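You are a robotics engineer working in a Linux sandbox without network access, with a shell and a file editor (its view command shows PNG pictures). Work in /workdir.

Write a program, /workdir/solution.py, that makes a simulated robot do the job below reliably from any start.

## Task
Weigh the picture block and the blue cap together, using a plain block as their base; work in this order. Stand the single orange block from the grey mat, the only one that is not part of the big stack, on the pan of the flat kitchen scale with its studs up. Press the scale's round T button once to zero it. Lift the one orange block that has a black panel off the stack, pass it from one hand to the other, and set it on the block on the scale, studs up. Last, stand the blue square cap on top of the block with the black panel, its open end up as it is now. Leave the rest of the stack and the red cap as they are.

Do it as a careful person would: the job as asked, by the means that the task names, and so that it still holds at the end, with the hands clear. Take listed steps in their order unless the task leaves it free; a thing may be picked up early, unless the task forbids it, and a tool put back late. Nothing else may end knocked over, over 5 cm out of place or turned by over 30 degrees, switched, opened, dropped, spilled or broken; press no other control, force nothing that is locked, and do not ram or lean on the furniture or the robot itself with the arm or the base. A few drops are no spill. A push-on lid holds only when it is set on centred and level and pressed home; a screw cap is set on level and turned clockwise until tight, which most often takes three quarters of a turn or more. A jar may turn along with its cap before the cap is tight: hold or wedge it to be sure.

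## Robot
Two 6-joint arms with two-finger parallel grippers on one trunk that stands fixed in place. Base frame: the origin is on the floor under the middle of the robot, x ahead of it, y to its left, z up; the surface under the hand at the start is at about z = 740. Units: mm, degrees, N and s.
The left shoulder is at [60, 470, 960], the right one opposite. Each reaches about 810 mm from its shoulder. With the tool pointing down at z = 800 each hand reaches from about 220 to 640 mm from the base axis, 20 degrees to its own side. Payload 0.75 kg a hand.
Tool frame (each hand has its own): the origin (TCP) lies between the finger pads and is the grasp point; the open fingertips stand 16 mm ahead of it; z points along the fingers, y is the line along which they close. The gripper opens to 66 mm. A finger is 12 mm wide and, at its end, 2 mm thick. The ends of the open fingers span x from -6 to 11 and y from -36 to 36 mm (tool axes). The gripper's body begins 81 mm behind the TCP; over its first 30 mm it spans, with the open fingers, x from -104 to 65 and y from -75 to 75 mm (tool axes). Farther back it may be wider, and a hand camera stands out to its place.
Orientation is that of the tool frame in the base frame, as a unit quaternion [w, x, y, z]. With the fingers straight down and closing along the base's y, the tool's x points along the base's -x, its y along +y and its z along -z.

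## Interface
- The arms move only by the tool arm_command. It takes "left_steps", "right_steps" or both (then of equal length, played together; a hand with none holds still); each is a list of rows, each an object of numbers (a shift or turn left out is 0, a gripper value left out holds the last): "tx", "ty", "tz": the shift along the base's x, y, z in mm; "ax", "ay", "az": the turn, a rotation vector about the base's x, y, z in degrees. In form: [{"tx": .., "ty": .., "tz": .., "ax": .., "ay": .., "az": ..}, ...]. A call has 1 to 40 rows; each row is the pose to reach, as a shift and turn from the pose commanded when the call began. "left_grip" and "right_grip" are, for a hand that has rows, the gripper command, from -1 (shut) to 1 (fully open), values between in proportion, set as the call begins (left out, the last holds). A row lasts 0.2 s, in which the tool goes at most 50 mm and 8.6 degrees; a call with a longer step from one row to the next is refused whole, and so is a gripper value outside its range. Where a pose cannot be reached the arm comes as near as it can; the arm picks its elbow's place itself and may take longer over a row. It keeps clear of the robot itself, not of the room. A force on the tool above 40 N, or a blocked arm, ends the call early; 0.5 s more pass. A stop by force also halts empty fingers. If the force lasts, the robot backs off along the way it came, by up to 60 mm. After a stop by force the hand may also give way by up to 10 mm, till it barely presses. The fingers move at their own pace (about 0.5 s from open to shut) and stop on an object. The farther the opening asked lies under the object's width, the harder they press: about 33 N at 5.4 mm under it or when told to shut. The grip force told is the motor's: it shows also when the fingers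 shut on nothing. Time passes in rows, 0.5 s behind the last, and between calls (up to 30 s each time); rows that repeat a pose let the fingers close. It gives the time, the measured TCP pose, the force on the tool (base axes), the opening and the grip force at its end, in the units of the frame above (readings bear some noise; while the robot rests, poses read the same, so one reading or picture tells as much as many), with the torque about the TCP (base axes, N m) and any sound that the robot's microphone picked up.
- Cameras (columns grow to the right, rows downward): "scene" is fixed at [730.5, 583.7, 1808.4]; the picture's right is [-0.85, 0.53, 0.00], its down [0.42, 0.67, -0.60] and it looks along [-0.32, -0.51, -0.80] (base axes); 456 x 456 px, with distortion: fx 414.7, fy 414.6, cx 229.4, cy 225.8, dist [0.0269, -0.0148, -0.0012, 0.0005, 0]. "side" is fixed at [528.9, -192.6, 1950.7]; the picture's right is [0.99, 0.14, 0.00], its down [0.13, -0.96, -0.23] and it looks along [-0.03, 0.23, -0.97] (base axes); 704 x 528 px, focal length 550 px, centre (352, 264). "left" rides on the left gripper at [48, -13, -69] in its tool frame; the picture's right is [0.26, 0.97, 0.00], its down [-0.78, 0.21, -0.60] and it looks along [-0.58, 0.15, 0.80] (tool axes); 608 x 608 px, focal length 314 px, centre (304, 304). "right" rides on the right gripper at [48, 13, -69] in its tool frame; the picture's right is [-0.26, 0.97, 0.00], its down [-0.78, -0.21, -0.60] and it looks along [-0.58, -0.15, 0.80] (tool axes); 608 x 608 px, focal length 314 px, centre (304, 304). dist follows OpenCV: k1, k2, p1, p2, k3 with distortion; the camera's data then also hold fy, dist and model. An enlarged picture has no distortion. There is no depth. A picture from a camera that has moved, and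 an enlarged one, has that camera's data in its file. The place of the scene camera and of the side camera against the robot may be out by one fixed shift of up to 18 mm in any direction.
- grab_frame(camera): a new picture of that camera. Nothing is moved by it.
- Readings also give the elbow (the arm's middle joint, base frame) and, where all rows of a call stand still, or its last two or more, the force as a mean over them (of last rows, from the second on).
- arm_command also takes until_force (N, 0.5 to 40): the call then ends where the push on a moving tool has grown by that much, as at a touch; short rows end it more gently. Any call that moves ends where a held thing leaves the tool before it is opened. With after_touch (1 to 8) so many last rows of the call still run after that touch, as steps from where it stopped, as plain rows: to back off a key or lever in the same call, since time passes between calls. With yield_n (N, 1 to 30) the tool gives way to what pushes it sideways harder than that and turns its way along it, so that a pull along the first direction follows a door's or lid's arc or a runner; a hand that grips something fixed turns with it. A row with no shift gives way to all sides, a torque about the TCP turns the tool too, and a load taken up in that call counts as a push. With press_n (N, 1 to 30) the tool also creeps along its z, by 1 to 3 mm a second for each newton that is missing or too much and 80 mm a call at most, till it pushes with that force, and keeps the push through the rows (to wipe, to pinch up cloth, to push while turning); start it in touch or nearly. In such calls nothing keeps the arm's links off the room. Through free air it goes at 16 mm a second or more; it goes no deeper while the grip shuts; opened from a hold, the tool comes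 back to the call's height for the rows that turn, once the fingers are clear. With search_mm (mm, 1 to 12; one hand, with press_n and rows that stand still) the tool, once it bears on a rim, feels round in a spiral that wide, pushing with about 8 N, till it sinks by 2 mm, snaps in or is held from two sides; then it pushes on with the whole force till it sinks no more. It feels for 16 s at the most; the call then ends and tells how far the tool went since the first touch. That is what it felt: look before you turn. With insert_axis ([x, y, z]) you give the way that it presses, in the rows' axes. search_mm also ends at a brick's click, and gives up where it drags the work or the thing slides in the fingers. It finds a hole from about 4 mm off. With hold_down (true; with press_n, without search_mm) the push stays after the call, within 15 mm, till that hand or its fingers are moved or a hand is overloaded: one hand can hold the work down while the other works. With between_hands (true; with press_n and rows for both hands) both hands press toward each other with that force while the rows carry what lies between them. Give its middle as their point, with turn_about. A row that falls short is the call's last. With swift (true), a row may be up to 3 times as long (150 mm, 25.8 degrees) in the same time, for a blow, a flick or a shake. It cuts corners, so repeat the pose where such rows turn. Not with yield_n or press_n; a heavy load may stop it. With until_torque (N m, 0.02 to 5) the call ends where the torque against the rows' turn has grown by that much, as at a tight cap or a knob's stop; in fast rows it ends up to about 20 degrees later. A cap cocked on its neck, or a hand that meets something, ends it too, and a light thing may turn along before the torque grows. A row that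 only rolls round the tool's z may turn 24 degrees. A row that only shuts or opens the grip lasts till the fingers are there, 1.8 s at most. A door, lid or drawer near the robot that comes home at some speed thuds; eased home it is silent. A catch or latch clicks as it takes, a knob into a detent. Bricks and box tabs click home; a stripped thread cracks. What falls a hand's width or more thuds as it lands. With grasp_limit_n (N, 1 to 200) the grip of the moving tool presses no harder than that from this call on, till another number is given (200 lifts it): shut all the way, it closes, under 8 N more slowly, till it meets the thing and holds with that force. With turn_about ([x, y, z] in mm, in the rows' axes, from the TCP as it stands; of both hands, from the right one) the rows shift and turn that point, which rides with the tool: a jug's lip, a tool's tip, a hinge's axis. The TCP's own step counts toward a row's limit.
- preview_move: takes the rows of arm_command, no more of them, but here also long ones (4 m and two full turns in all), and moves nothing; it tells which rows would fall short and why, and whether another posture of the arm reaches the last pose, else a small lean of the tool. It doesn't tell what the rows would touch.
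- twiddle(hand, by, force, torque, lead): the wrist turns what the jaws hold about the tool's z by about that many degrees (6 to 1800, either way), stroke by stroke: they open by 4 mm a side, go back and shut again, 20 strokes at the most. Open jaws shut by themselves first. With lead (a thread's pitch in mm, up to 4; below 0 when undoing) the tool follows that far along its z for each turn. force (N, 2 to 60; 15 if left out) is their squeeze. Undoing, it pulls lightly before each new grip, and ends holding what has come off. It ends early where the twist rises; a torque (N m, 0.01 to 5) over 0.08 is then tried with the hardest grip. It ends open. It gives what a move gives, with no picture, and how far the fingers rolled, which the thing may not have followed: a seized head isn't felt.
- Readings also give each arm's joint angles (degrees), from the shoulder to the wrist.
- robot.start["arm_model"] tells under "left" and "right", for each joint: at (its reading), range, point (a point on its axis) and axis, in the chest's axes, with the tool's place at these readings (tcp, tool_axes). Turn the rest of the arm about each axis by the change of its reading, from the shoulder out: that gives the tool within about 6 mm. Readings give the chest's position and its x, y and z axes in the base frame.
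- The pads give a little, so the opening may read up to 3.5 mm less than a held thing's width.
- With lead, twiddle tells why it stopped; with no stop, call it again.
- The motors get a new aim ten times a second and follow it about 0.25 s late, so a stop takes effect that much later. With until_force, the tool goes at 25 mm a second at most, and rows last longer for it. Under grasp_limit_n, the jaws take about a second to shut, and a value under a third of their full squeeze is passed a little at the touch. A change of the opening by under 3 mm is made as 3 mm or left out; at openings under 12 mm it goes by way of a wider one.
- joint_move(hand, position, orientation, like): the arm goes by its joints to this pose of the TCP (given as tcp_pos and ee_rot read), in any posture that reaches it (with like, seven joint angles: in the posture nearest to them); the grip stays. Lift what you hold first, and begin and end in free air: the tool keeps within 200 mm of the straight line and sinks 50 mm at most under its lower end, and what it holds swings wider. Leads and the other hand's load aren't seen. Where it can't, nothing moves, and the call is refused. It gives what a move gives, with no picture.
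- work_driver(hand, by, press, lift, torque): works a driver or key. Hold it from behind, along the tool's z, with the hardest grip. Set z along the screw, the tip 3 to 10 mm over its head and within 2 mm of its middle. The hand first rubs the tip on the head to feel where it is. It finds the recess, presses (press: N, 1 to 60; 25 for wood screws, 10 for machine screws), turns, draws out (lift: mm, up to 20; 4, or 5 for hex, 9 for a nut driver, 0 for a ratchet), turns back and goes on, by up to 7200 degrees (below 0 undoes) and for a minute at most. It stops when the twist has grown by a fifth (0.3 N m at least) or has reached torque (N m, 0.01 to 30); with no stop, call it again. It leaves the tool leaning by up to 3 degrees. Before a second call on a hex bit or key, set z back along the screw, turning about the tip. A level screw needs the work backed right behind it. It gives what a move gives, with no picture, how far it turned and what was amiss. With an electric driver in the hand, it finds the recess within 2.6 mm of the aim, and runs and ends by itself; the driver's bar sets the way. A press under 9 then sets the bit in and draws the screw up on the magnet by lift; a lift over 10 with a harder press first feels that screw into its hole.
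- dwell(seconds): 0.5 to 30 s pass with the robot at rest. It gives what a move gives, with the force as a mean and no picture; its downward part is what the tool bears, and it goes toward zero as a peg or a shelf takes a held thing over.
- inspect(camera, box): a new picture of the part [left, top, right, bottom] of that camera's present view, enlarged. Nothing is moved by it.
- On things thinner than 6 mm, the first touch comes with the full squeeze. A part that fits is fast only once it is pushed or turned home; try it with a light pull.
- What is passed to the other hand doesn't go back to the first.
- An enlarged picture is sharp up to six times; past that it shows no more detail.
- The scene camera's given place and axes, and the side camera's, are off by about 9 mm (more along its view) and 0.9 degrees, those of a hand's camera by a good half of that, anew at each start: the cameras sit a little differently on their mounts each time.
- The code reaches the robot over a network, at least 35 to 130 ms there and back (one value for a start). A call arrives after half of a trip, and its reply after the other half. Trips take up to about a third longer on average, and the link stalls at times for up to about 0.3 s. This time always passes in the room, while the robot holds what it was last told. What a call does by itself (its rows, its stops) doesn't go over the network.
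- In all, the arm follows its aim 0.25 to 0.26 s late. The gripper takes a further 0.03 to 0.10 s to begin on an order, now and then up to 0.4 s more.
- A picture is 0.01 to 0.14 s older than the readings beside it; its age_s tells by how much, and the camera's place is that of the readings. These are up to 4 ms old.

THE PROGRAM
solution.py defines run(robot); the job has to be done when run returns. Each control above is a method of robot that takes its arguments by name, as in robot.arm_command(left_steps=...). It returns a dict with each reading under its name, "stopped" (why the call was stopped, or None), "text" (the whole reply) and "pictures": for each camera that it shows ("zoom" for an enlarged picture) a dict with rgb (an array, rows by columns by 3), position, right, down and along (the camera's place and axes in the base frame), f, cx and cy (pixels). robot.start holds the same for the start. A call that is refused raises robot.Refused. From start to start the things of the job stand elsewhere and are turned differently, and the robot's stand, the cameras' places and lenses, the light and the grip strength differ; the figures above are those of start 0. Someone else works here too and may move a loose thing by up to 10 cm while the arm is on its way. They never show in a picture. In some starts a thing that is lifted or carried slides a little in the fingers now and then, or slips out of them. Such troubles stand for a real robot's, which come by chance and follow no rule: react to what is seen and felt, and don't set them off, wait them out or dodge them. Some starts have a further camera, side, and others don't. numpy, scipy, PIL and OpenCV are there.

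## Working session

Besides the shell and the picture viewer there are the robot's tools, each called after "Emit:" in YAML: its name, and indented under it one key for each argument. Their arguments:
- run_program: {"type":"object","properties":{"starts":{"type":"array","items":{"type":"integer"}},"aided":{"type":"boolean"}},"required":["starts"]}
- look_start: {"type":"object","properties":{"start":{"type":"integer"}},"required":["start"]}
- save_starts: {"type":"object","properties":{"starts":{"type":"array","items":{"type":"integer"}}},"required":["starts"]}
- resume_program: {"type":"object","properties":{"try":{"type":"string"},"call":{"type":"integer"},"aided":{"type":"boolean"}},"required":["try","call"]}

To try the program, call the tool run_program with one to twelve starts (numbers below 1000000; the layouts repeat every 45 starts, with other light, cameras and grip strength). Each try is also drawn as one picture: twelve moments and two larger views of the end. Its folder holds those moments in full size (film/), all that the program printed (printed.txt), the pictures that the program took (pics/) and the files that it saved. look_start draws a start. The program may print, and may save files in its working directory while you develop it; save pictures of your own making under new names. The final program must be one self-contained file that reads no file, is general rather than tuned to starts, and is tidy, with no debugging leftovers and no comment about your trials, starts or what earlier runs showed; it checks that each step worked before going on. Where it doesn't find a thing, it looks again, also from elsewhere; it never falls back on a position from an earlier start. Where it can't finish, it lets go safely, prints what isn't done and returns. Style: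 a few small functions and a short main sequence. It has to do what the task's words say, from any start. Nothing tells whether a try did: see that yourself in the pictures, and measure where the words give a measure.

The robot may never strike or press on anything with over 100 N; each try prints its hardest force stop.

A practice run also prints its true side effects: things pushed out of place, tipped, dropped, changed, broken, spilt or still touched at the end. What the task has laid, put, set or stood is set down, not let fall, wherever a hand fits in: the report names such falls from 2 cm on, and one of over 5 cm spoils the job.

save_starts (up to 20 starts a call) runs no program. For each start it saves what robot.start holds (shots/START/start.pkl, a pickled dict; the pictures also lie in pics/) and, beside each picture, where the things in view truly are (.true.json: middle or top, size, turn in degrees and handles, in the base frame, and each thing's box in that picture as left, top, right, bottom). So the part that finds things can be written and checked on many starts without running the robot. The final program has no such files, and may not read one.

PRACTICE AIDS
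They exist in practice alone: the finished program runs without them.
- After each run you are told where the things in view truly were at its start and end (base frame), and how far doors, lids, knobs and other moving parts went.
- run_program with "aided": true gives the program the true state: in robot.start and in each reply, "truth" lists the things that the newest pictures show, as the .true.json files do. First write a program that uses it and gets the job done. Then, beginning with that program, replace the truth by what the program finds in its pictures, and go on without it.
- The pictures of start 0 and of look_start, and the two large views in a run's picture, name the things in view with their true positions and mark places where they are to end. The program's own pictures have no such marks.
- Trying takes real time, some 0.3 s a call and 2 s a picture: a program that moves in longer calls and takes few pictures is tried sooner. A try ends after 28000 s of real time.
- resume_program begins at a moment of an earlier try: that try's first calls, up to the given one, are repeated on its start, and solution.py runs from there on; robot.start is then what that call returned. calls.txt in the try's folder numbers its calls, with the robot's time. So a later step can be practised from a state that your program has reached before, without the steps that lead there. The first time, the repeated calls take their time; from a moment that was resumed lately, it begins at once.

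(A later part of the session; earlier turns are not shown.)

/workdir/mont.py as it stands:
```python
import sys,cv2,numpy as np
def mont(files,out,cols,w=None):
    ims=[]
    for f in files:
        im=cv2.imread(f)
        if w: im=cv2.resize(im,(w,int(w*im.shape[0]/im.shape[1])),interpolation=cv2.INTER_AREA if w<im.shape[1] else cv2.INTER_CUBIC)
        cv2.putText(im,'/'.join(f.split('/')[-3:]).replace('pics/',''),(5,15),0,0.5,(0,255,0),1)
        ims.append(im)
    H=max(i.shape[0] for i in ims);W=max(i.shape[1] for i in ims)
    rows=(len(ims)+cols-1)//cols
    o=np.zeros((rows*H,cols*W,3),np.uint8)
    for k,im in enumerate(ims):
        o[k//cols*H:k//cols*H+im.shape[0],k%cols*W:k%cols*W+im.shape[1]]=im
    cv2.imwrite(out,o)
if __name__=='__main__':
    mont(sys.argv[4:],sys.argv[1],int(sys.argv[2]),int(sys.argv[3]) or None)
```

Emit:
run_program:
  starts: [1,2,5,7,13,19,21,25]
  aided: true

```text
start 1: the program ran to its end; ended at 64 s after 35 calls; force stops 0; side effects: none; picture: runs/007_start1/film.png
truly, at the start (base frame, mm): block middle [665.0, -259.0, 803.0], turned -128.0 degrees; scale pan top [348.0, 201.0, 758.0], turned -90.0 degrees; scale tare button middle [244.0, 146.0, 759.0], slid to -0.0 (shut 0.0, open 2.0); star block middle [694.0, 283.0, 962.0], turned -93.0 degrees; cap marker middle [350.0, 42.0, 787.0], turned -107.0 degrees
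truly, at the end (base frame, mm): block middle [665.0, -259.0, 803.0], turned -128.0 degrees; scale pan top [348.0, 201.0, 758.0], turned -90.0 degrees; scale tare button middle [244.0, 146.0, 759.0], slid to -0.0 (shut 0.0, open 2.0); star block middle [694.0, 283.0, 962.0], turned -93.0 degrees; cap marker middle [350.0, 42.0, 787.0], turned -107.0 degrees; block middle [697.0, 386.0, 962.0], turned -93.0 degrees; block middle [693.0, 283.0, 860.0], turned -93.0 degrees; block middle [702.0, 489.0, 962.0], turned -93.0 degrees; block middle [698.0, 385.0, 860.0], turned -93.0 degrees; block middle [702.0, 489.0, 860.0], turned -93.0 degrees; block middle [707.0, 592.0, 962.0], turned -93.0 degrees; block middle [898.0, 273.0, 860.0], turned -93.0 degrees; block middle [907.0, 479.0, 962.0], turned -93.0 degrees; block middle [903.0, 377.0, 860.0], turned -93.0 degrees; block middle [708.0, 592.0, 860.0], turned -93.0 degrees; block middle [908.0, 479.0, 860.0], turned -93.0 degrees
truly, parts that move: scale tare button slides from 0 (shut) to 2 (open) mm: -0 at the start, -0 to -0 on the way, -0 at the end
80.2 1249.6] err [ 2.6  0.2 -0.4] [ 0.1  1.2 -1. ] F [8.5, 1.3, 8.9] w 65.9 0.0 None []
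left t 8.0 pos [ 382.3  381.2 1248.8] err [-0.3  1.  -0.8] [-0.3 -0.1  0.4] F [6.9, 0.9, 7.4] w 45.9 0.0 None []
left t 9.8 pos [ 382.1  380.8 1248.7] err [-0.2 -0.4 -0.1] [ 0.3 -0.2 -0.2] F [3.8, -1.9, -0.7] w 25.9 0.1 None []
left t 11.5 pos [ 381.9  380.9 1248.5] err [-0.2  0.1 -0.2] [0. 0. 0.] F [4.2, -4.3, -0.1] w 10.0 0.0 None []
left t 13.5 pos [ 382.1  381.6 1247.9] err [ 0.2  0.7 -0.6] [-0.   0.2  0.3] F [3.4, 1.0, 3.2] w 65.9 0.1 None []
go right [ 10. -41. 116.  19.  31. -19.]
right t 19.2 pos [ 384.5 -380.6 1244.9] err [ 4.5 -0.6 -5.1] [-0.1  0.8 -0.1] F [9.0, 0.3, 10.5] w 65.9 0.1 None []
right t 20.8 pos [ 384.3 -380.3 1244.4] err [-0.2  0.3 -0.5] [-0.3  0.  -0. ] F [8.3, -1.9, 5.9] w 45.9 0.0 None []
right t 22.6 pos [ 384.2 -379.6 1245.3] err [-0.1  0.7  0.9] [ 0.1 -0.4 -0.1] F [8.7, -0.9, 8.6] w 25.9 0.1 None []
right t 24.4 pos [ 384.  -379.6 1245.1] err [-0.2  0.  -0.2] [0.  0.  0.2] F [5.3, 0.7, 1.1] w 10.0 0.0 None []
right t 26.8 pos [ 384.  -379.7 1245. ] err [ 0.  -0.1 -0.1] [-0.1 -0.  -0.2] F [1.0, -1.1, 0.4] w 65.9 0.1 None []
go right [ 57.  32.  74.  13.  51. -30.]
right t 32.1 pos [342.7  23.8 915.4] err [-5.2 -5.7  1.2] [ 0.3  0.8 -0.2] F [-10.1, -15.9, -1.1] w 65.9 0.1 None []
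go right [48. 32. 85. 52. 45. 95.]
right t 40.5 pos [352.4  26.1 910.7] err [-1.5  5.   2.5] [-1.6 -0.4  1.2] F [-0.6, 1.1, 3.9] w 65.9 0.0 None []
go right [ 46.  31. 103. 104.  41.  50.]
right t 45.0 pos [349.5  15.2 883. ] err [-0.7  0.4 -6.7] [-0.3  0.9 -0.2] F [4.3, 5.7, -0.1] w 65.9 0.1 None []
right t 46.9 pos [351.8  14.1 984.6] err [  2.3  -1.1 -18.4] [-1.5  1.2 -0.3] F [-0.1, 1.4, -9.2] w 65.9 0.1 None []
go right [ 5. 25. 87. 76. 41. 86.]
right t 50.4 pos [ 632.9 -291.8 1034.7] err [-2.5  1.5 20.6] [ 0.3 -1.8  0.2] F [-17.7, -1.0, -1.3] w 65.9 0.2 None []
go right [ 5. 31. 91. 89. 39. 69.]
right t 52.5 pos [ 637.3 -292.8  949.5] err [1.9 0.5 5.4] [ 0.2 -0.8  0.3] F [3.0, -0.1, 5.9] w 65.9 0.0 None []
go left [-28.   3.  89.  46.  32. 128.]
left t 59.8 pos [ 570.1  286.1 1158.4] err [-3.9  3.1 -3.6] [0.7 2.2 0.4] F [-13.3, 8.3, -6.1] w 65.9 0.0 None []
go left [-26.  11.  88.  53.  26. 120.]
left t 61.8 pos [ 612.7  281.3 1113.3] err [-1.3 -1.7  1.3] [0.  0.2 0. ] F [-11.5, 4.6, -1.0] w 65.9 0.0 None []
go left [-24.  18.  88.  64.  21. 108.]
left t 63.7 pos [ 644.6  283.1 1060.1] err [ 0.6  0.1 -1.9] [-0.1  0.1 -0. ] F [-14.3, 5.6, 0.6] w 65.9 0.1 None []

start 2: the program ran to its end; ended at 62 s after 37 calls; force stops 0; side effects: none; picture: runs/007_start2/film.png
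truly, at the start (base frame, mm): block middle [617.0, -308.0, 803.0], turned 20.0 degrees; scale pan top [348.0, 149.0, 758.0], turned -90.0 degrees; scale tare button middle [244.0, 94.0, 759.0], slid to -0.0 (shut 0.0, open 2.0); star block middle [694.0, 283.0, 962.0], turned -93.0 degrees; cap marker middle [318.0, -177.0, 787.0], turned 103.0 degrees; cap marker middle [340.0, 369.0, 787.0], turned -90.0 degrees
truly, at the end (base frame, mm): block middle [617.0, -308.0, 803.0], turned 20.0 degrees; scale pan top [348.0, 149.0, 758.0], turned -90.0 degrees; scale tare button middle [244.0, 94.0, 759.0], slid to -0.0 (shut 0.0, open 2.0); star block middle [694.0, 283.0, 962.0], turned -93.0 degrees; cap marker middle [318.0, -177.0, 787.0], turned 103.0 degrees; block middle [697.0, 386.0, 962.0], turned -93.0 degrees; block middle [693.0, 283.0, 860.0], turned -93.0 degrees; block middle [698.0, 385.0, 860.0], turned -93.0 degrees; block middle [702.0, 489.0, 962.0], turned -93.0 degrees; block middle [898.0, 273.0, 860.0], turned -93.0 degrees; block middle [707.0, 592.0, 962.0], turned -93.0 degrees; block middle [903.0, 377.0, 860.0], turned -93.0 degrees; block middle [907.0, 479.0, 962.0], turned -93.0 degrees; block middle [908.0, 479.0, 860.0], turned -93.0 degrees; block middle [913.0, 582.0, 962.0], turned -93.0 degrees; cap marker middle [340.0, 369.0, 787.0], turned -90.0 degrees
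truly, parts that move: scale tare button slides from 0 (shut) to 2 (open) mm: -0 at the start, -0 to -0 on the way, -0 at the end
 46.0 0.0 None []
left t 8.8 pos [ 384.1  379.  1245.9] err [-0.1  0.2 -0.3] [0.3 0.  0. ] F [5.3, -0.2, 0.3] w 26.0 0.0 None []
left t 10.5 pos [ 383.8  378.4 1246. ] err [-0.3 -0.6  0.1] [-0.5 -0.  -0.1] F [7.4, -2.6, 6.9] w 10.0 0.1 None []
left t 13.2 pos [ 383.6  378.  1246. ] err [-0.2 -0.4  0. ] [-0.2  0.3 -0.2] F [-2.2, 0.5, -5.8] w 66.0 0.0 None []
go right [ 10. -41. 116.  19.  31. -19.]
right t 18.8 pos [ 383.9 -380.7 1246.5] err [ 3.9 -0.7 -3.5] [ 0.1  0.9 -0.1] F [8.8, 0.4, 9.6] w 66.0 0.0 None []
right t 20.4 pos [ 383.4 -380.9 1245.8] err [-0.5 -0.2 -0.7] [-0.1 -0.2 -0.1] F [8.3, 0.4, 8.7] w 46.0 0.1 None []
right t 22.0 pos [ 383.3 -379.9 1245.9] err [-0.1  1.   0.1] [0.1 0.  0.1] F [6.3, 3.1, 5.6] w 26.0 0.0 None []
right t 23.8 pos [ 383.1 -379.4 1245.9] err [-0.2  0.5  0. ] [0.  0.  0.2] F [6.2, 3.3, 5.5] w 10.0 0.1 None []
right t 25.7 pos [ 383.6 -380.3 1245.9] err [ 0.5 -0.9  0. ] [-0.1 -0.3 -0.2] F [9.0, -2.3, 8.0] w 66.0 0.0 None []
go right [49.  8. 98.  0. 74. -0.]
right t 29.5 pos [ 312.3 -180.3  969.6] err [-5.7 -3.3  2.6] [ 0.6 -0.2  0. ] F [-7.7, -9.2, -3.3] w 66.0 0.0 None []
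go right [ 42.  -2. 125.  19.  35. -40.]
right t 33.0 pos [ 312.4 -186.2  907.5] err [-1.   2.6 -6.7] [-1.2  1.   0.3] F [10.2, 10.5, -0.9] w 66.0 0.0 None []
go right [ 27.   2. 132.  66.  43.  69.]
right t 40.2 pos [ 320.2 -197.   920. ] err [ 2.7  1.2 11.8] [-2.2  0.1  0.8] F [0.8, 0.8, 6.1] w 66.0 0.0 None []
go right [ 22.   9. 146. 110.  54.  26.]
right t 44.3 pos [ 312.6 -203.   889. ] err [-0.   0.7 -0.7] [-0.1  0.1 -0.1] F [2.7, 2.3, 7.7] w 66.0 0.1 None []
right t 46.1 pos [ 310.8 -205.   995.3] err [ -1.8  -2.  -13.7] [-0.7  2.  -0. ] F [-0.1, 3.0, -10.0] w 66.0 0.0 None []
go right [ -0.  15. 103.  82.  42.  77.]
right t 49.3 pos [ 583.4 -338.2 1019.6] err [-2.2  2.5  5.5] [-0.3 -1.1  0.4] F [-15.1, -0.4, 0.1] w 66.0 0.1 None []
go right [ -0.  22. 107.  95.  41.  59.]
right t 51.3 pos [ 588.9 -341.2  951. ] err [ 3.3 -0.5  6.9] [ 0.  -0.8  0.1] F [2.7, 1.4, 5.0] w 66.0 0.0 None []
go left [-28.   3.  89.  46.  32. 128.]
left t 58.6 pos [ 569.1  286.1 1160.3] err [-4.9  3.1 -1.7] [ 0.2  2.2 -0.3] F [-12.9, 9.0, -6.7] w 66.0 0.2 None []
go left [-26.  11.  88.  53.  26. 120.]
left t 60.5 pos [ 613.9  282.1 1112.6] err [-0.1 -0.9  0.6] [ 0.8  0.2 -0.3] F [-11.0, 3.9, 0.1] w 66.0 0.1 None []
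go left [-24.  18.  88.  64.  21. 108.]
left t 62.3 pos [ 642.3  282.6 1061.4] err [-1.7 -0.4 -0.6] [-0.1  0.   0. ] F [-11.1, 4.0, 2.4] w 66.0 0.0 None []

start 5: the program ran to its end; ended at 63 s after 37 calls; force stops 0; side effects: none; picture: runs/007_start5/film.png
truly, at the start (base frame, mm): block middle [622.0, -276.0, 803.0], turned -11.0 degrees; scale pan top [398.0, 89.0, 758.0], turned -90.0 degrees; scale tare button middle [294.0, 34.0, 759.0], slid to -0.0 (shut 0.0, open 2.0); star block middle [744.0, 233.0, 962.0], turned -93.0 degrees; cap marker middle [383.0, -117.0, 787.0], turned 92.0 degrees; cap marker middle [390.0, 309.0, 787.0], turned -90.0 degrees
truly, at the end (base frame, mm): block middle [622.0, -276.0, 803.0], turned -11.0 degrees; scale pan top [398.0, 89.0, 758.0], turned -90.0 degrees; scale tare button middle [294.0, 34.0, 759.0], slid to -0.0 (shut 0.0, open 2.0); star block middle [744.0, 233.0, 962.0], turned -93.0 degrees; cap marker middle [383.0, -117.0, 787.0], turned 92.0 degrees; block middle [747.0, 336.0, 962.0], turned -93.0 degrees; block middle [743.0, 233.0, 860.0], turned -93.0 degrees; block middle [752.0, 439.0, 962.0], turned -93.0 degrees; block middle [748.0, 335.0, 860.0], turned -93.0 degrees; block middle [752.0, 439.0, 860.0], turned -93.0 degrees; block middle [758.0, 542.0, 962.0], turned -93.0 degrees; block middle [948.0, 223.0, 860.0], turned -93.0 degrees; block middle [957.0, 429.0, 962.0], turned -93.0 degrees; block middle [953.0, 326.0, 860.0], turned -93.0 degrees; block middle [758.0, 542.0, 860.0], turned -93.0 degrees; block middle [958.0, 429.0, 860.0], turned -93.0 degrees
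truly, parts that move: scale tare button slides from 0 (shut) to 2 (open) mm: -0 at the start, -0 to -0 on the way, -0 at the end
 8.7] w 46.0 0.1 None []
left t 8.8 pos [ 384.   379.  1245.6] err [-0.1  0.  -0.4] [ 0.2 -0.   0. ] F [7.6, 0.2, 7.1] w 26.0 0.1 None []
left t 10.4 pos [ 383.9  379.  1245.5] err [-0.1  0.  -0.1] [-0.   0.  -0.2] F [5.2, -2.1, 4.2] w 10.0 0.1 None []
left t 12.2 pos [ 383.6  378.8 1245.6] err [-0.3 -0.2  0.1] [0. 0. 0.] F [6.9, -3.6, 4.0] w 66.0 0.0 None []
go right [ 10. -41. 116.  19.  31. -19.]
right t 18.6 pos [ 383.1 -381.1 1249.5] err [ 3.1 -1.1 -0.5] [-0.2  1.2  1.4] F [8.8, 2.7, 8.6] w 66.0 0.1 None []
right t 20.2 pos [ 382.8 -381.8 1248.8] err [-0.3 -0.7 -0.7] [ 0.4 -0.2 -0.3] F [5.2, 4.8, 0.4] w 46.0 0.1 None []
right t 21.8 pos [ 382.7 -381.7 1248.7] err [-0.1  0.1 -0.1] [-0.2 -0.   0.1] F [7.9, 3.0, 5.1] w 26.0 0.0 None []
right t 23.4 pos [ 382.7 -382.2 1248.9] err [ 0.  -0.5  0.2] [-0.2 -0.2 -0. ] F [7.6, 0.8, 3.0] w 10.0 0.1 None []
right t 25.7 pos [ 382.7 -382.3 1248.8] err [ 0.  -0.1 -0.1] [-0.1 -0.   0.1] F [0.7, -0.6, -0.3] w 66.0 0.0 None []
go right [48. 25. 73.  0. 82.  0.]
right t 30.5 pos [ 377.8 -119.9  968.2] err [-5.2 -2.9  1.2] [ 0.3 -0.4 -0.3] F [-9.9, -13.3, -3.4] w 66.0 0.0 None []
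go right [ 43.  13. 106.  16.  40. -35.]
right t 33.9 pos [ 376.2 -128.6  903.1] err [ -2.    0.1 -11.1] [-1.2  1.3  0.1] F [11.7, 11.8, -3.0] w 66.0 0.1 None []
go right [ 31.  15. 114.  62.  42.  79.]
right t 41.5 pos [ 383.5 -135.3  918.4] err [ 1.4  2.9 10.2] [-3.   0.8  1.2] F [5.8, 4.5, 1.5] w 66.0 0.0 None []
go right [ 28.  19. 128. 111.  47.  34.]
right t 46.0 pos [ 378.3 -143.4  895.2] err [1.2 0.1 5.5] [ 0.2 -0.1 -0.3] F [1.4, 2.0, 5.2] w 66.0 0.0 None []
right t 47.8 pos [ 376.9 -145.2  995.6] err [ -1.4  -1.8 -19.6] [-1.   2.  -0.4] F [3.4, -1.2, -9.6] w 66.0 0.1 None []
go right [ 3. 17. 99. 81. 41. 78.]
right t 50.5 pos [ 589.9 -307.6 1029.9] err [-2.4  2.6 15.8] [-0.1 -1.5  0.3] F [-11.6, 0.0, 0.1] w 66.0 0.1 None []
go right [  3.  24. 104.  94.  41.  61.]
right t 52.7 pos [ 593.6 -309.9  945.7] err [1.3 0.3 1.6] [ 0.1 -0.8  0.4] F [-0.4, 0.1, 5.9] w 66.0 0.1 None []
go left [-31.  17.  70.  44.  38. 131.]
left t 60.2 pos [ 622.5  234.8 1158.6] err [-1.5  1.8 -3.4] [ 0.2  2.4 -0. ] F [-17.0, 11.7, -8.5] w 66.0 0.0 None []
go left [-28.  25.  68.  47.  32. 127.]
left t 61.8 pos [ 661.   228.8 1109.8] err [-3.  -4.2 -2.2] [0.4 0.3 0. ] F [-15.9, 9.2, -3.4] w 66.0 0.0 None []
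go left [-27.  32.  66.  52.  28. 122.]
left t 63.2 pos [ 692.7  233.8 1062.3] err [-1.3  0.8  0.3] [ 0.2 -0.1 -0. ] F [-20.0, 9.6, -1.3] w 66.0 0.0 None []

start 7: the program ran to its end; ended at 66 s after 37 calls; force stops 0; side effects: none; picture: runs/007_start7/film.png
truly, at the start (base frame, mm): block middle [585.0, -233.0, 803.0], turned 63.0 degrees; scale pan top [398.0, 194.0, 758.0], turned -90.0 degrees; scale tare button middle [294.0, 139.0, 759.0], slid to -0.0 (shut 0.0, open 2.0); star block middle [744.0, 283.0, 962.0], turned -93.0 degrees; cap marker middle [274.0, 20.0, 787.0], turned -160.0 degrees
truly, at the end (base frame, mm): block middle [585.0, -233.0, 803.0], turned 63.0 degrees; scale pan top [398.0, 194.0, 758.0], turned -90.0 degrees; scale tare button middle [294.0, 139.0, 759.0], slid to -0.0 (shut 0.0, open 2.0); star block middle [744.0, 283.0, 962.0], turned -93.0 degrees; cap marker middle [274.0, 20.0, 787.0], turned -160.0 degrees; block middle [747.0, 386.0, 962.0], turned -93.0 degrees; block middle [743.0, 283.0, 860.0], turned -93.0 degrees; block middle [752.0, 489.0, 962.0], turned -93.0 degrees; block middle [748.0, 385.0, 860.0], turned -93.0 degrees; block middle [752.0, 489.0, 860.0], turned -93.0 degrees; block middle [948.0, 273.0, 860.0], turned -93.0 degrees; block middle [757.0, 592.0, 962.0], turned -93.0 degrees; block middle [957.0, 479.0, 962.0], turned -93.0 degrees; block middle [953.0, 377.0, 860.0], turned -93.0 degrees; block middle [758.0, 592.0, 860.0], turned -93.0 degrees; block middle [958.0, 479.0, 860.0], turned -93.0 degrees
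truly, parts that move: scale tare button slides from 0 (shut) to 2 (open) mm: -0 at the start, -0 to -0 on the way, -0 at the end
2, 8.9] w 46.0 0.1 None []
left t 9.6 pos [ 382.6  381.9 1249. ] err [ 0.   1.6 -0.6] [0.3 0.2 0.2] F [7.3, -0.2, 4.8] w 26.0 0.0 None []
left t 11.0 pos [ 382.1  381.2 1248.9] err [-0.5 -0.7 -0.1] [-0.1  0.  -0.3] F [7.0, -2.5, 8.4] w 9.9 0.1 None []
left t 13.7 pos [ 382.2  380.7 1249.4] err [ 0.1 -0.5  0.5] [-0.4 -0.2 -0.1] F [2.1, -0.4, 6.0] w 66.0 0.1 None []
go right [ 10. -41. 116.  19.  31. -19.]
right t 19.4 pos [ 383.7 -380.2 1246.1] err [ 3.7 -0.2 -3.9] [-0.4  0.8 -0.2] F [8.0, 0.5, 10.4] w 66.0 0.1 None []
right t 20.9 pos [ 383.6 -379.7 1245.3] err [-0.1  0.5 -0.8] [0.1 0.  0.1] F [8.3, -1.4, 8.8] w 46.0 0.0 None []
right t 22.5 pos [ 383.2 -379.7 1245.4] err [-0.4  0.   0.1] [0. 0. 0.] F [7.6, 0.9, 7.4] w 26.0 0.1 None []
right t 24.1 pos [ 383.1 -379.7 1245.4] err [-0.1  0.   0. ] [ 0.1 -0.1  0.1] F [6.5, 2.8, 6.5] w 9.9 0.0 None []
right t 25.9 pos [ 383.2 -379.5 1245.5] err [0.1 0.2 0.1] [0.1 0.  0.2] F [5.7, 2.5, 5.1] w 66.0 0.0 None []
go right [66. 39. 49.  0. 92.  0.]
right t 31.6 pos [269.2  17.2 967.9] err [-4.8 -2.8  0.9] [ 0.5 -0.4  0.1] F [-10.1, -24.4, -7.1] w 66.0 0.0 None []
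go right [ 62.  22.  91.  14.  44. -33.]
right t 35.4 pos [271.9   6.9 898.7] err [ -1.3  -0.4 -15.5] [-1.8  0.9 -0.1] F [8.8, 16.7, -1.4] w 66.0 0.1 None []
go right [ 52.  23. 100.  57.  43.  87.]
right t 43.2 pos [2.809e+02 7.000e-01 9.140e+02] err [0.9 1.  5.8] [-4.2  0.3  1.4] F [7.4, 10.5, -2.4] w 66.0 0.0 None []
go right [ 50.  25. 116. 108.  44.  41.]
right t 47.9 pos [276.7  -5.9 899.2] err [-0.3  1.1  9.5] [ 0.6 -0.1 -0.3] F [3.6, 4.4, 1.9] w 66.0 0.0 None []
right t 49.7 pos [ 277.5   -6.9 1002.3] err [  0.8  -1.  -16.9] [-1.6  1.2 -0.2] F [0.1, -0.1, -8.6] w 66.0 0.0 None []
go right [  8.  14. 103.  82.  42.  76.]
right t 53.2 pos [ 556.5 -268.4 1028.7] err [-2.1  1.4 14.6] [ 0.1 -1.9 -0.1] F [-13.6, -1.1, 0.1] w 66.0 0.1 None []
go right [  8.  21. 108.  96.  41.  58.]
right t 55.3 pos [ 560.8 -269.4  951.2] err [2.2 0.4 7.1] [ 0.2 -0.7 -0.3] F [3.1, -0.1, 5.1] w 66.0 0.1 None []
go left [-25.  12.  78.  40.  32. 136.]
left t 62.7 pos [ 620.1  287.6 1158.6] err [-3.9  4.6 -3.4] [ 0.3  2.4 -0.1] F [-15.0, 7.7, -6.2] w 66.0 0.1 None []
go left [-23.  20.  75.  44.  27. 131.]
left t 64.3 pos [ 662.6  279.8 1110.5] err [-1.4 -3.2 -1.5] [ 0.2  0.1 -0.3] F [-17.3, 6.4, -3.3] w 66.0 0.1 None []
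go left [-21.  27.  73.  51.  22. 124.]
left t 66.0 pos [ 694.   283.  1061.5] err [ 0.   0.  -0.5] [ 0.4  0.  -0.3] F [-18.9, 6.9, -1.1] w 66.0 0.1 None []

start 13: the program ran to its end; ended at 66 s after 37 calls; force stops 0; side effects: none; picture: runs/007_start13/film.png
truly, at the start (base frame, mm): block middle [624.0, -221.0, 803.0], turned 109.0 degrees; scale pan top [398.0, 178.0, 758.0], turned -90.0 degrees; scale tare button middle [294.0, 123.0, 759.0], slid to -0.0 (shut 0.0, open 2.0); star block middle [744.0, 233.0, 962.0], turned -93.0 degrees; cap marker middle [388.0, -22.0, 787.0], turned -20.0 degrees
truly, at the end (base frame, mm): block middle [624.0, -221.0, 803.0], turned 109.0 degrees; scale pan top [398.0, 178.0, 758.0], turned -90.0 degrees; scale tare button middle [294.0, 123.0, 759.0], slid to -0.0 (shut 0.0, open 2.0); star block middle [744.0, 233.0, 962.0], turned -93.0 degrees; cap marker middle [388.0, -22.0, 787.0], turned -20.0 degrees; block middle [747.0, 336.0, 962.0], turned -93.0 degrees; block middle [743.0, 233.0, 860.0], turned -93.0 degrees; block middle [748.0, 335.0, 860.0], turned -93.0 degrees; block middle [752.0, 439.0, 962.0], turned -93.0 degrees; block middle [752.0, 439.0, 860.0], turned -93.0 degrees; block middle [948.0, 223.0, 860.0], turned -93.0 degrees; block middle [757.0, 542.0, 962.0], turned -93.0 degrees; block middle [953.0, 327.0, 860.0], turned -93.0 degrees; block middle [957.0, 429.0, 962.0], turned -93.0 degrees; block middle [758.0, 542.0, 860.0], turned -93.0 degrees; block middle [958.0, 429.0, 860.0], turned -93.0 degrees
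truly, parts that move: scale tare button slides from 0 (shut) to 2 (open) mm: -0 at the start, -0 to -0 on the way, -0 at the end
0.2  0.5] F [8.4, 2.3, 9.4] w 45.9 0.1 None []
left t 9.6 pos [ 384.   382.5 1249.4] err [ 0.   0.  -0.3] [-0.2  0.   0. ] F [6.9, -2.9, 2.7] w 25.8 0.0 None []
left t 11.3 pos [ 383.8  382.  1249.5] err [-0.2 -0.5  0.1] [-0.2  0.  -0.3] F [6.5, -1.9, 7.4] w 9.9 0.1 None []
left t 13.2 pos [ 383.6  382.4 1249.3] err [-0.2  0.4 -0.2] [-0.  -0.1 -0. ] F [5.8, -0.6, 6.3] w 65.6 0.0 None []
go right [ 10. -41. 116.  19.  31. -19.]
right t 18.9 pos [ 384.6 -380.7 1246. ] err [ 4.6 -0.7 -4. ] [-0.2  0.9  0. ] F [7.9, 1.6, 8.7] w 66.0 0.1 None []
right t 20.5 pos [ 384.1 -380.3 1246. ] err [-0.5  0.4  0. ] [ 0.1 -0.4  0.2] F [7.1, 0.8, 9.3] w 45.9 0.1 None []
right t 22.1 pos [ 384.1 -380.7 1245.8] err [ 0.  -0.4 -0.2] [-0.2 -0.  -0.1] F [5.7, 0.7, 0.1] w 25.8 0.0 None []
right t 23.8 pos [ 383.6 -379.8 1245.8] err [-0.5  0.9  0. ] [0.2 0.  0. ] F [7.1, -1.1, 5.7] w 9.9 0.3 None []
right t 25.7 pos [ 383.5 -379.7 1245.7] err [-0.1  0.1 -0.1] [ 0.1  0.  -0.1] F [6.5, 1.5, 6.8] w 66.0 0.0 None []
go right [54. 46. 35. -0. 98. -0.]
right t 31.8 pos [382.6 -24.4 966.7] err [-5.4 -2.4 -0.3] [0.3 0.  0.1] F [-18.2, -24.4, -8.6] w 66.0 0.1 None []
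go right [ 50.  26.  85.  14.  47. -32.]
right t 35.9 pos [382.6 -34.4 896.1] err [ -1.9  -0.2 -18.1] [-1.6  1.3 -0. ] F [13.1, 17.5, -2.3] w 66.0 0.1 None []
go right [40. 26. 95. 55. 44. 90.]
right t 43.9 pos [391.8 -42.9 912.6] err [2.4 0.3 4.4] [-4.6  1.4  1.5] F [12.7, 11.3, -2.9] w 66.0 0.1 None []
go right [ 38.  27. 111. 107.  43.  44.]
right t 48.8 pos [383.3 -48.  891.1] err [-1.8  1.   1.4] [-0.1  0.5 -0.4] F [11.0, 8.3, -7.8] w 66.0 0.0 None []
right t 50.8 pos [ 385.1  -48.5 1005.3] err [ 1.8 -0.5 -5.8] [-0.5  0.6 -0.5] F [-1.5, 0.2, -8.6] w 66.0 0.0 None []
go right [ 9. 21. 93. 79. 41. 82.]
right t 53.6 pos [ 596.8 -255.1 1029.8] err [-0.4  2.5 15.7] [ 0.6 -2.1 -0.1] F [-16.7, -1.5, -1.0] w 66.0 0.0 None []
go right [ 9. 27. 98. 92. 40. 65.]
right t 55.7 pos [ 598.6 -258.   952.5] err [ 1.4 -0.4  8.4] [ 0.1 -0.7  0.3] F [3.2, 0.0, 5.7] w 66.0 0.1 None []
go left [-31.  17.  70.  44.  38. 131.]
left t 63.0 pos [ 621.3  234.  1158.9] err [-2.7  1.  -3.1] [0.1 1.9 0. ] F [-15.6, 11.4, -7.0] w 65.6 0.1 None []
go left [-28.  25.  68.  47.  32. 127.]
left t 64.7 pos [ 662.2  231.8 1113.3] err [-1.8 -1.2  1.3] [ 0.4 -0.1 -0.2] F [-11.6, 6.3, -0.4] w 65.6 0.1 None []
go left [-27.  32.  66.  52.  28. 122.]
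left t 66.3 pos [ 691.6  231.9 1059.4] err [-2.4 -1.1 -2.6] [0.4 0.2 0. ] F [-18.4, 9.9, -1.2] w 65.6 0.1 None []

start 19: the program ran to its end; ended at 67 s after 38 calls; force stops 0; side effects: none; picture: runs/007_start19/film.png
truly, at the start (base frame, mm): block middle [628.0, -187.0, 803.0], turned -22.0 degrees; scale pan top [357.0, 150.0, 758.0], turned -90.0 degrees; scale tare button middle [253.0, 95.0, 759.0], slid to -0.0 (shut 0.0, open 2.0); star block middle [744.0, 383.0, 962.0], turned -93.0 degrees; cap marker middle [314.0, -216.0, 787.0], turned 175.0 degrees
truly, at the end (base frame, mm): block middle [628.0, -187.0, 803.0], turned -22.0 degrees; scale pan top [357.0, 150.0, 758.0], turned -90.0 degrees; scale tare button middle [253.0, 95.0, 759.0], slid to -0.0 (shut 0.0, open 2.0); star block middle [744.0, 383.0, 962.0], turned -93.0 degrees; cap marker middle [314.0, -216.0, 787.0], turned 175.0 degrees; block middle [747.0, 486.0, 962.0], turned -93.0 degrees; block middle [743.0, 383.0, 860.0], turned -93.0 degrees; block middle [748.0, 485.0, 860.0], turned -93.0 degrees; block middle [752.0, 589.0, 962.0], turned -93.0 degrees; block middle [752.0, 589.0, 860.0], turned -93.0 degrees; block middle [948.0, 373.0, 860.0], turned -93.0 degrees; block middle [757.0, 692.0, 962.0], turned -93.0 degrees; block middle [953.0, 477.0, 860.0], turned -93.0 degrees; block middle [957.0, 579.0, 962.0], turned -93.0 degrees; block middle [758.0, 692.0, 860.0], turned -93.0 degrees; block middle [958.0, 579.0, 860.0], turned -93.0 degrees
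truly, parts that move: scale tare button slides from 0 (shut) to 2 (open) mm: -0 at the start, -0 to -0 on the way, -0 at the end
6.8, 1.0, 8.6] w 46.0 0.0 None []
left t 9.8 pos [ 382.3  381.  1250. ] err [-0.6 -0.6  0.6] [-0.1 -0.2 -0.2] F [9.0, -3.3, 8.4] w 26.1 0.0 None []
left t 11.7 pos [ 382.1  381.2 1249.7] err [-0.2  0.2 -0.3] [-0.3  0.2  0. ] F [7.3, -4.1, 4.9] w 10.1 0.1 None []
left t 13.6 pos [ 382.7  382.2 1249.9] err [0.6 1.  0.2] [ 0.2 -0.3  0.4] F [8.4, 1.3, 8.2] w 65.5 0.0 None []
go right [ 10. -41. 116.  19.  31. -19.]
right t 19.4 pos [ 383.6 -380.1 1246.9] err [ 3.6 -0.1 -3.1] [-0.1  0.7  0. ] F [8.5, 0.0, 10.3] w 65.9 0.0 None []
right t 21.0 pos [ 382.8 -379.4 1246.7] err [-0.8  0.7 -0.2] [ 0.2 -0.2  0.2] F [7.0, 1.1, 9.9] w 46.0 0.0 None []
right t 22.8 pos [ 382.8 -379.8 1246.7] err [ 0.  -0.4  0. ] [0. 0. 0.] F [5.9, 3.6, 2.8] w 26.1 0.0 None []
right t 24.6 pos [ 383.  -380.  1246.4] err [ 0.2 -0.2 -0.3] [-0.2 -0.   0.1] F [6.6, -1.3, 4.9] w 10.1 0.0 None []
right t 26.6 pos [ 382.7 -379.4 1246.5] err [-0.3  0.6  0.1] [ 0.1  0.  -0.1] F [6.2, 3.5, 1.9] w 65.5 0.1 None []
go right [ 45.   3. 105.  -0.  72.   0.]
right t 30.3 pos [ 310.  -220.2  967.8] err [-4.  -4.2  0.8] [ 0.1 -0.3  0.2] F [-9.8, -10.8, -5.1] w 65.5 0.0 None []
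go right [ 38.  -7. 131.  20.  35. -41.]
right t 33.9 pos [ 306.4 -225.2  910.3] err [-2.2  2.3 -3.9] [-0.5  1.   0.1] F [11.1, 9.6, 0.0] w 65.5 0.1 None []
go right [ 21.  -3. 138.  66.  44.  66.]
right t 41.3 pos [ 315.3 -236.   916.9] err [3.1 1.1 8.7] [-1.7 -0.1  0.7] F [3.0, 2.2, 5.4] w 65.5 0.0 None []
go right [ 15.   6. 151. 108.  56.  24.]
right t 45.3 pos [ 307.2 -241.1  889.8] err [0.2 1.2 0.1] [-0.5  0.4  0.3] F [4.5, 2.1, 7.3] w 65.5 0.0 None []
right t 47.2 pos [ 303.2 -243.4  998.7] err [ -4.   -2.3 -11.1] [-0.3  2.1 -0.4] F [-1.1, 1.6, -9.9] w 65.5 0.0 None []
go right [12. 24. 88. 77. 41. 85.]
right t 51.5 pos [ 602.  -222.  1016.1] err [-1.   2.8  2. ] [ 0.1 -0.9  0.7] F [-18.3, -3.8, -0.7] w 65.5 0.2 None []
go right [12. 30. 93. 90. 39. 68.]
right t 53.7 pos [ 606.8 -224.9  950.8] err [ 3.8 -0.1  6.7] [ 0.1 -1.2 -0.4] F [5.2, 0.2, 5.2] w 65.5 0.1 None []
go left [-11.   6.  86.  20.  24. 159.]
left t 63.3 pos [ 620.2  386.5 1158.1] err [-3.8  3.5 -3.9] [0.1 2.5 0.6] F [-14.2, 3.5, -5.8] w 65.5 0.0 None []
go left [-10.  14.  84.  23.  17. 155.]
left t 65.1 pos [ 662.3  379.1 1110.3] err [-1.7 -3.9 -1.7] [ 0.3 -0.1 -0.6] F [-16.9, 3.7, -3.3] w 65.5 0.1 None []
go left [-10.  22.  82.  32.  12. 146.]
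left t 66.9 pos [ 693.3  383.9 1062.6] err [-0.7  0.9  0.6] [ 0.2 -0.1 -0. ] F [-16.3, 3.6, 0.7] w 65.5 0.0 None []

start 21: the program ran to its end; ended at 62 s after 37 calls; force stops 0; side effects: none; picture: runs/007_start21/film.png
truly, at the start (base frame, mm): block middle [680.0, -289.0, 803.0], turned 105.0 degrees; scale pan top [348.0, 97.0, 758.0], turned -90.0 degrees; scale tare button middle [244.0, 42.0, 759.0], slid to -0.0 (shut 0.0, open 2.0); star block middle [694.0, 183.0, 962.0], turned -93.0 degrees; cap marker middle [292.0, -230.0, 787.0], turned -63.0 degrees; cap marker middle [340.0, 317.0, 787.0], turned -90.0 degrees
truly, at the end (base frame, mm): block middle [680.0, -289.0, 803.0], turned 105.0 degrees; scale pan top [348.0, 97.0, 758.0], turned -90.0 degrees; scale tare button middle [244.0, 42.0, 759.0], slid to -0.0 (shut 0.0, open 2.0); star block middle [694.0, 183.0, 962.0], turned -93.0 degrees; cap marker middle [292.0, -230.0, 787.0], turned -63.0 degrees; block middle [697.0, 286.0, 962.0], turned -93.0 degrees; block middle [693.0, 183.0, 860.0], turned -93.0 degrees; block middle [702.0, 389.0, 962.0], turned -93.0 degrees; block middle [898.0, 173.0, 860.0], turned -93.0 degrees; block middle [707.0, 492.0, 962.0], turned -93.0 degrees; block middle [903.0, 277.0, 860.0], turned -93.0 degrees; block middle [907.0, 379.0, 962.0], turned -93.0 degrees; block middle [908.0, 379.0, 860.0], turned -93.0 degrees; block middle [913.0, 482.0, 962.0], turned -93.0 degrees; cap marker middle [340.0, 317.0, 787.0], turned -90.0 degrees; block middle [712.0, 595.0, 962.0], turned -93.0 degrees
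truly, parts that move: scale tare button slides from 0 (shut) to 2 (open) mm: -0 at the start, -0 to -0 on the way, -0 at the end
F [9.5, -0.8, 8.9] w 45.9 0.1 None []
left t 8.8 pos [ 383.9  379.1 1245.3] err [-0.2 -0.5 -0.1] [-0.3  0.1 -0.1] F [7.5, -3.6, 6.5] w 26.0 0.0 None []
left t 10.5 pos [ 383.5  379.4 1244.4] err [-0.4  0.3 -0.9] [0.3 0.2 0.1] F [3.3, -1.0, -2.1] w 10.1 0.0 None []
left t 13.2 pos [ 383.4  379.  1244.8] err [-0.1 -0.4  0.4] [-0.4 -0.  -0.1] F [0.8, -2.5, -0.9] w 66.1 0.1 None []
go right [ 10. -41. 116.  19.  31. -19.]
right t 18.8 pos [ 383.9 -379.  1245. ] err [ 3.9  1.  -5. ] [0.1 0.7 0. ] F [7.3, 0.6, 8.6] w 66.1 0.1 None []
right t 20.4 pos [ 383.2 -379.4 1245. ] err [-0.7 -0.4  0. ] [-0.1 -0.2 -0.1] F [7.3, -0.6, 8.4] w 45.9 0.1 None []
right t 22.0 pos [ 383.  -379.9 1244.8] err [-0.2 -0.5 -0.2] [-0.4 -0.1 -0.2] F [4.4, -0.8, -2.8] w 26.0 0.0 None []
right t 23.7 pos [ 382.7 -379.5 1244.6] err [-0.3  0.4 -0.2] [0.  0.  0.2] F [8.2, -1.7, 7.3] w 10.1 0.1 None []
right t 25.5 pos [ 382.6 -379.1 1244.7] err [-0.1  0.4  0.1] [ 0.3 -0.  -0.1] F [6.3, 1.2, 7.3] w 66.1 0.0 None []
go right [ 46.  -2. 110.  -0.  71.   0.]
right t 28.9 pos [ 286.5 -233.7  972.5] err [-5.5 -3.7  5.5] [ 0.3 -0.4  0.1] F [-8.4, -9.3, -4.9] w 66.1 0.0 None []
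go right [ 38. -12. 136.  20.  35. -42.]
right t 32.6 pos [ 287.1 -238.8  909.3] err [ 0.3  2.8 -4.9] [-0.7  0.8  0.2] F [8.4, 8.8, -2.0] w 66.1 0.0 None []
go right [ 19.  -7. 142.  66.  45.  64.]
right t 39.8 pos [ 292.1 -250.6  914.7] err [1.6 0.6 6.5] [-2.1  0.2  0.6] F [1.0, 0.3, 3.8] w 66.1 0.1 None []
go right [ 12.   4. 156. 105.  58.  22.]
right t 43.6 pos [ 285.9 -256.5  890.2] err [ 0.5 -0.1  0.5] [0.1 0.1 0.1] F [3.0, 2.1, 5.5] w 66.1 0.0 None []
right t 45.5 pos [ 284.1 -258.  1000.5] err [-1.8 -1.5 -9.7] [-0.4  1.5 -0.3] F [1.6, 2.1, -8.7] w 66.1 0.1 None []
go right [ 2. 26. 85. 75. 41. 87.]
right t 50.0 pos [ 647.6 -318.3 1014.6] err [-1.1  3.4  0.5] [-0.4 -0.7  0.7] F [-15.0, -0.3, -0.1] w 66.1 0.0 None []
go right [ 2. 32. 90. 88. 39. 70.]
right t 52.1 pos [ 650.2 -321.5  950.4] err [1.5 0.2 6.3] [ 0.1 -0.7  0.1] F [3.0, 0.1, 4.8] w 66.1 0.1 None []
go left [-40.  14.  74.  52.  44. 120.]
left t 59.1 pos [ 570.3  184.  1160.8] err [-3.7  1.  -1.2] [ 0.8  2.6 -0.5] F [-11.9, 10.5, -7.5] w 66.1 0.0 None []
go left [-37.  21.  73.  56.  38. 115.]
left t 60.7 pos [ 612.5  180.9 1115.9] err [-1.5 -2.1  3.9] [-0.1 -0.2 -0.1] F [-5.9, 2.8, 2.1] w 66.1 0.0 None []
go left [-35.  28.  72.  61.  33. 109.]
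left t 62.4 pos [ 644.7  185.3 1063.5] err [0.7 2.3 1.5] [-0.  -0.3  0.1] F [-2.0, -0.2, 4.4] w 66.1 0.1 None []

start 25: the program ran to its end; ended at 65 s after 36 calls; force stops 0; side effects: none; picture: runs/007_start25/film.png
truly, at the start (base frame, mm): block middle [619.0, -177.0, 803.0], turned -137.0 degrees; scale pan top [398.0, 267.0, 758.0], turned -90.0 degrees; scale tare button middle [294.0, 212.0, 759.0], slid to -0.0 (shut 0.0, open 2.0); star block middle [744.0, 383.0, 962.0], turned -93.0 degrees; cap marker middle [257.0, 87.0, 787.0], turned -178.0 degrees
truly, at the end (base frame, mm): block middle [619.0, -177.0, 803.0], turned -137.0 degrees; scale pan top [398.0, 267.0, 758.0], turned -90.0 degrees; scale tare button middle [294.0, 212.0, 759.0], slid to -0.0 (shut 0.0, open 2.0); star block middle [744.0, 383.0, 962.0], turned -93.0 degrees; cap marker middle [257.0, 87.0, 787.0], turned -178.0 degrees; block middle [747.0, 486.0, 962.0], turned -93.0 degrees; block middle [743.0, 383.0, 860.0], turned -93.0 degrees; block middle [752.0, 589.0, 962.0], turned -93.0 degrees; block middle [748.0, 485.0, 860.0], turned -93.0 degrees; block middle [752.0, 589.0, 860.0], turned -93.0 degrees; block middle [757.0, 692.0, 962.0], turned -93.0 degrees; block middle [948.0, 373.0, 860.0], turned -93.0 degrees; block middle [957.0, 579.0, 962.0], turned -93.0 degrees; block middle [953.0, 477.0, 860.0], turned -93.0 degrees; block middle [758.0, 692.0, 860.0], turned -93.0 degrees; block middle [958.0, 579.0, 860.0], turned -93.0 degrees
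truly, parts that move: scale tare button slides from 0 (shut) to 2 (open) mm: -0 at the start, -0 to -0 on the way, -0 at the end
1.9  380.6 1248. ] err [ 1.9  0.6 -2. ] [-0.1  0.8 -0.9] F [7.5, -2.5, 9.8] w 66.1 0.1 None []
left t 7.8 pos [ 382.5  382.  1248.1] err [0.6 1.4 0.1] [ 0.2 -0.3  0.4] F [9.2, 1.3, 8.8] w 46.1 0.0 None []
left t 9.5 pos [ 382.3  381.7 1248.1] err [-0.2 -0.3  0. ] [-0.3  0.1 -0.1] F [6.3, -2.7, 2.8] w 26.1 0.1 None []
left t 11.2 pos [ 382.2  381.8 1247.9] err [-0.1  0.1 -0.2] [0.1 0.1 0.1] F [5.0, 0.3, 0.6] w 9.9 0.0 None []
left t 13.1 pos [ 382.   381.9 1247.6] err [-0.2  0.1 -0.3] [ 0.1 -0.1  0.1] F [4.7, -0.3, 1.3] w 65.5 0.0 None []
go right [ 10. -41. 116.  19.  31. -19.]
right t 18.8 pos [ 384.3 -379.9 1246.7] err [ 4.3  0.1 -3.3] [-0.1  0.7 -0.2] F [9.2, -1.8, 8.5] w 66.1 0.0 None []
right t 20.4 pos [ 384.3 -380.1 1246.4] err [ 0.  -0.2 -0.3] [0. 0. 0.] F [7.8, 0.2, 4.5] w 46.1 0.2 None []
right t 22.1 pos [ 384.1 -380.  1245.8] err [-0.2  0.1 -0.6] [ 0.1 -0.2 -0.1] F [9.8, -1.4, 9.0] w 26.1 0.0 None []
right t 23.8 pos [ 384.  -380.3 1245.3] err [-0.1 -0.3 -0.5] [-0.   0.2 -0.2] F [6.7, -0.4, 1.3] w 9.9 0.2 None []
right t 25.7 pos [ 383.5 -379.2 1245.6] err [-0.5  1.1  0.3] [-0.1 -0.1  0.7] F [5.1, 0.8, 3.5] w 66.1 0.1 None []
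go right [ 67.  33.  74.  13.  51. -30.]
right t 31.0 pos [253.5  69.5 912.3] err [-3.6 -4.8 -1.9] [ 0.5  0.3 -0.5] F [-8.2, -19.6, -1.5] w 66.1 0.0 None []
go right [58. 32. 85. 52. 46. 96.]
right t 39.5 pos [262.7  70.3 913.6] err [-1.7  3.2  5.4] [-1.2 -0.5  1.2] F [1.2, 2.3, 4.9] w 66.1 0.0 None []
go right [ 56.  32. 103. 103.  41.  50.]
right t 43.9 pos [260.8  60.2 881.1] err [-1.2 -0.1 -8.6] [-0.8  0.5 -0.4] F [4.8, 8.3, -1.1] w 66.1 0.0 None []
right t 45.8 pos [262.3  59.4 983.5] err [  1.5  -0.8 -17.6] [-1.6  1.1 -0.3] F [-0.5, -0.3, -9.3] w 66.1 0.0 None []
go right [13. 23. 89. 77. 41. 84.]
right t 49.4 pos [ 592.7 -212.7 1034.5] err [-2.1  2.6 20.4] [ 0.6 -1.8  0.3] F [-17.3, -2.6, -0.9] w 66.1 0.0 None []
go right [13. 29. 94. 90. 40. 67.]
right t 51.5 pos [ 596.4 -214.9  950.6] err [1.6 0.4 6.5] [ 0.3 -1.3  0.1] F [2.8, 1.3, 6.7] w 66.1 0.0 None []
go left [-11.   6.  86.  20.  24. 159.]
left t 61.2 pos [ 621.   384.4 1158.4] err [-3.   1.4 -3.6] [0.  2.7 0.5] F [-15.0, 3.7, -5.7] w 65.5 0.2 None []
go left [-10.  14.  84.  23.  17. 155.]
left t 62.9 pos [ 662.9  379.8 1111.1] err [-1.1 -3.2 -0.9] [ 0.2  0.2 -0.6] F [-16.4, 3.1, -3.3] w 65.5 0.1 None []
go left [-10.  22.  82.  32.  12. 146.]
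left t 64.5 pos [ 693.8  384.1 1061.6] err [-0.2  1.1 -0.4] [ 0.1 -0.3  0.1] F [-16.3, 4.3, 0.8] w 65.5 0.1 None []
```

```bash
cd /workdir; python3 mont.py v/a.png 5 380 $(for s in 2 25; do ls runs/007_start$s/pics/*.png | grep -v 000_ | tail -10; done)
```

```text
(no output)
```

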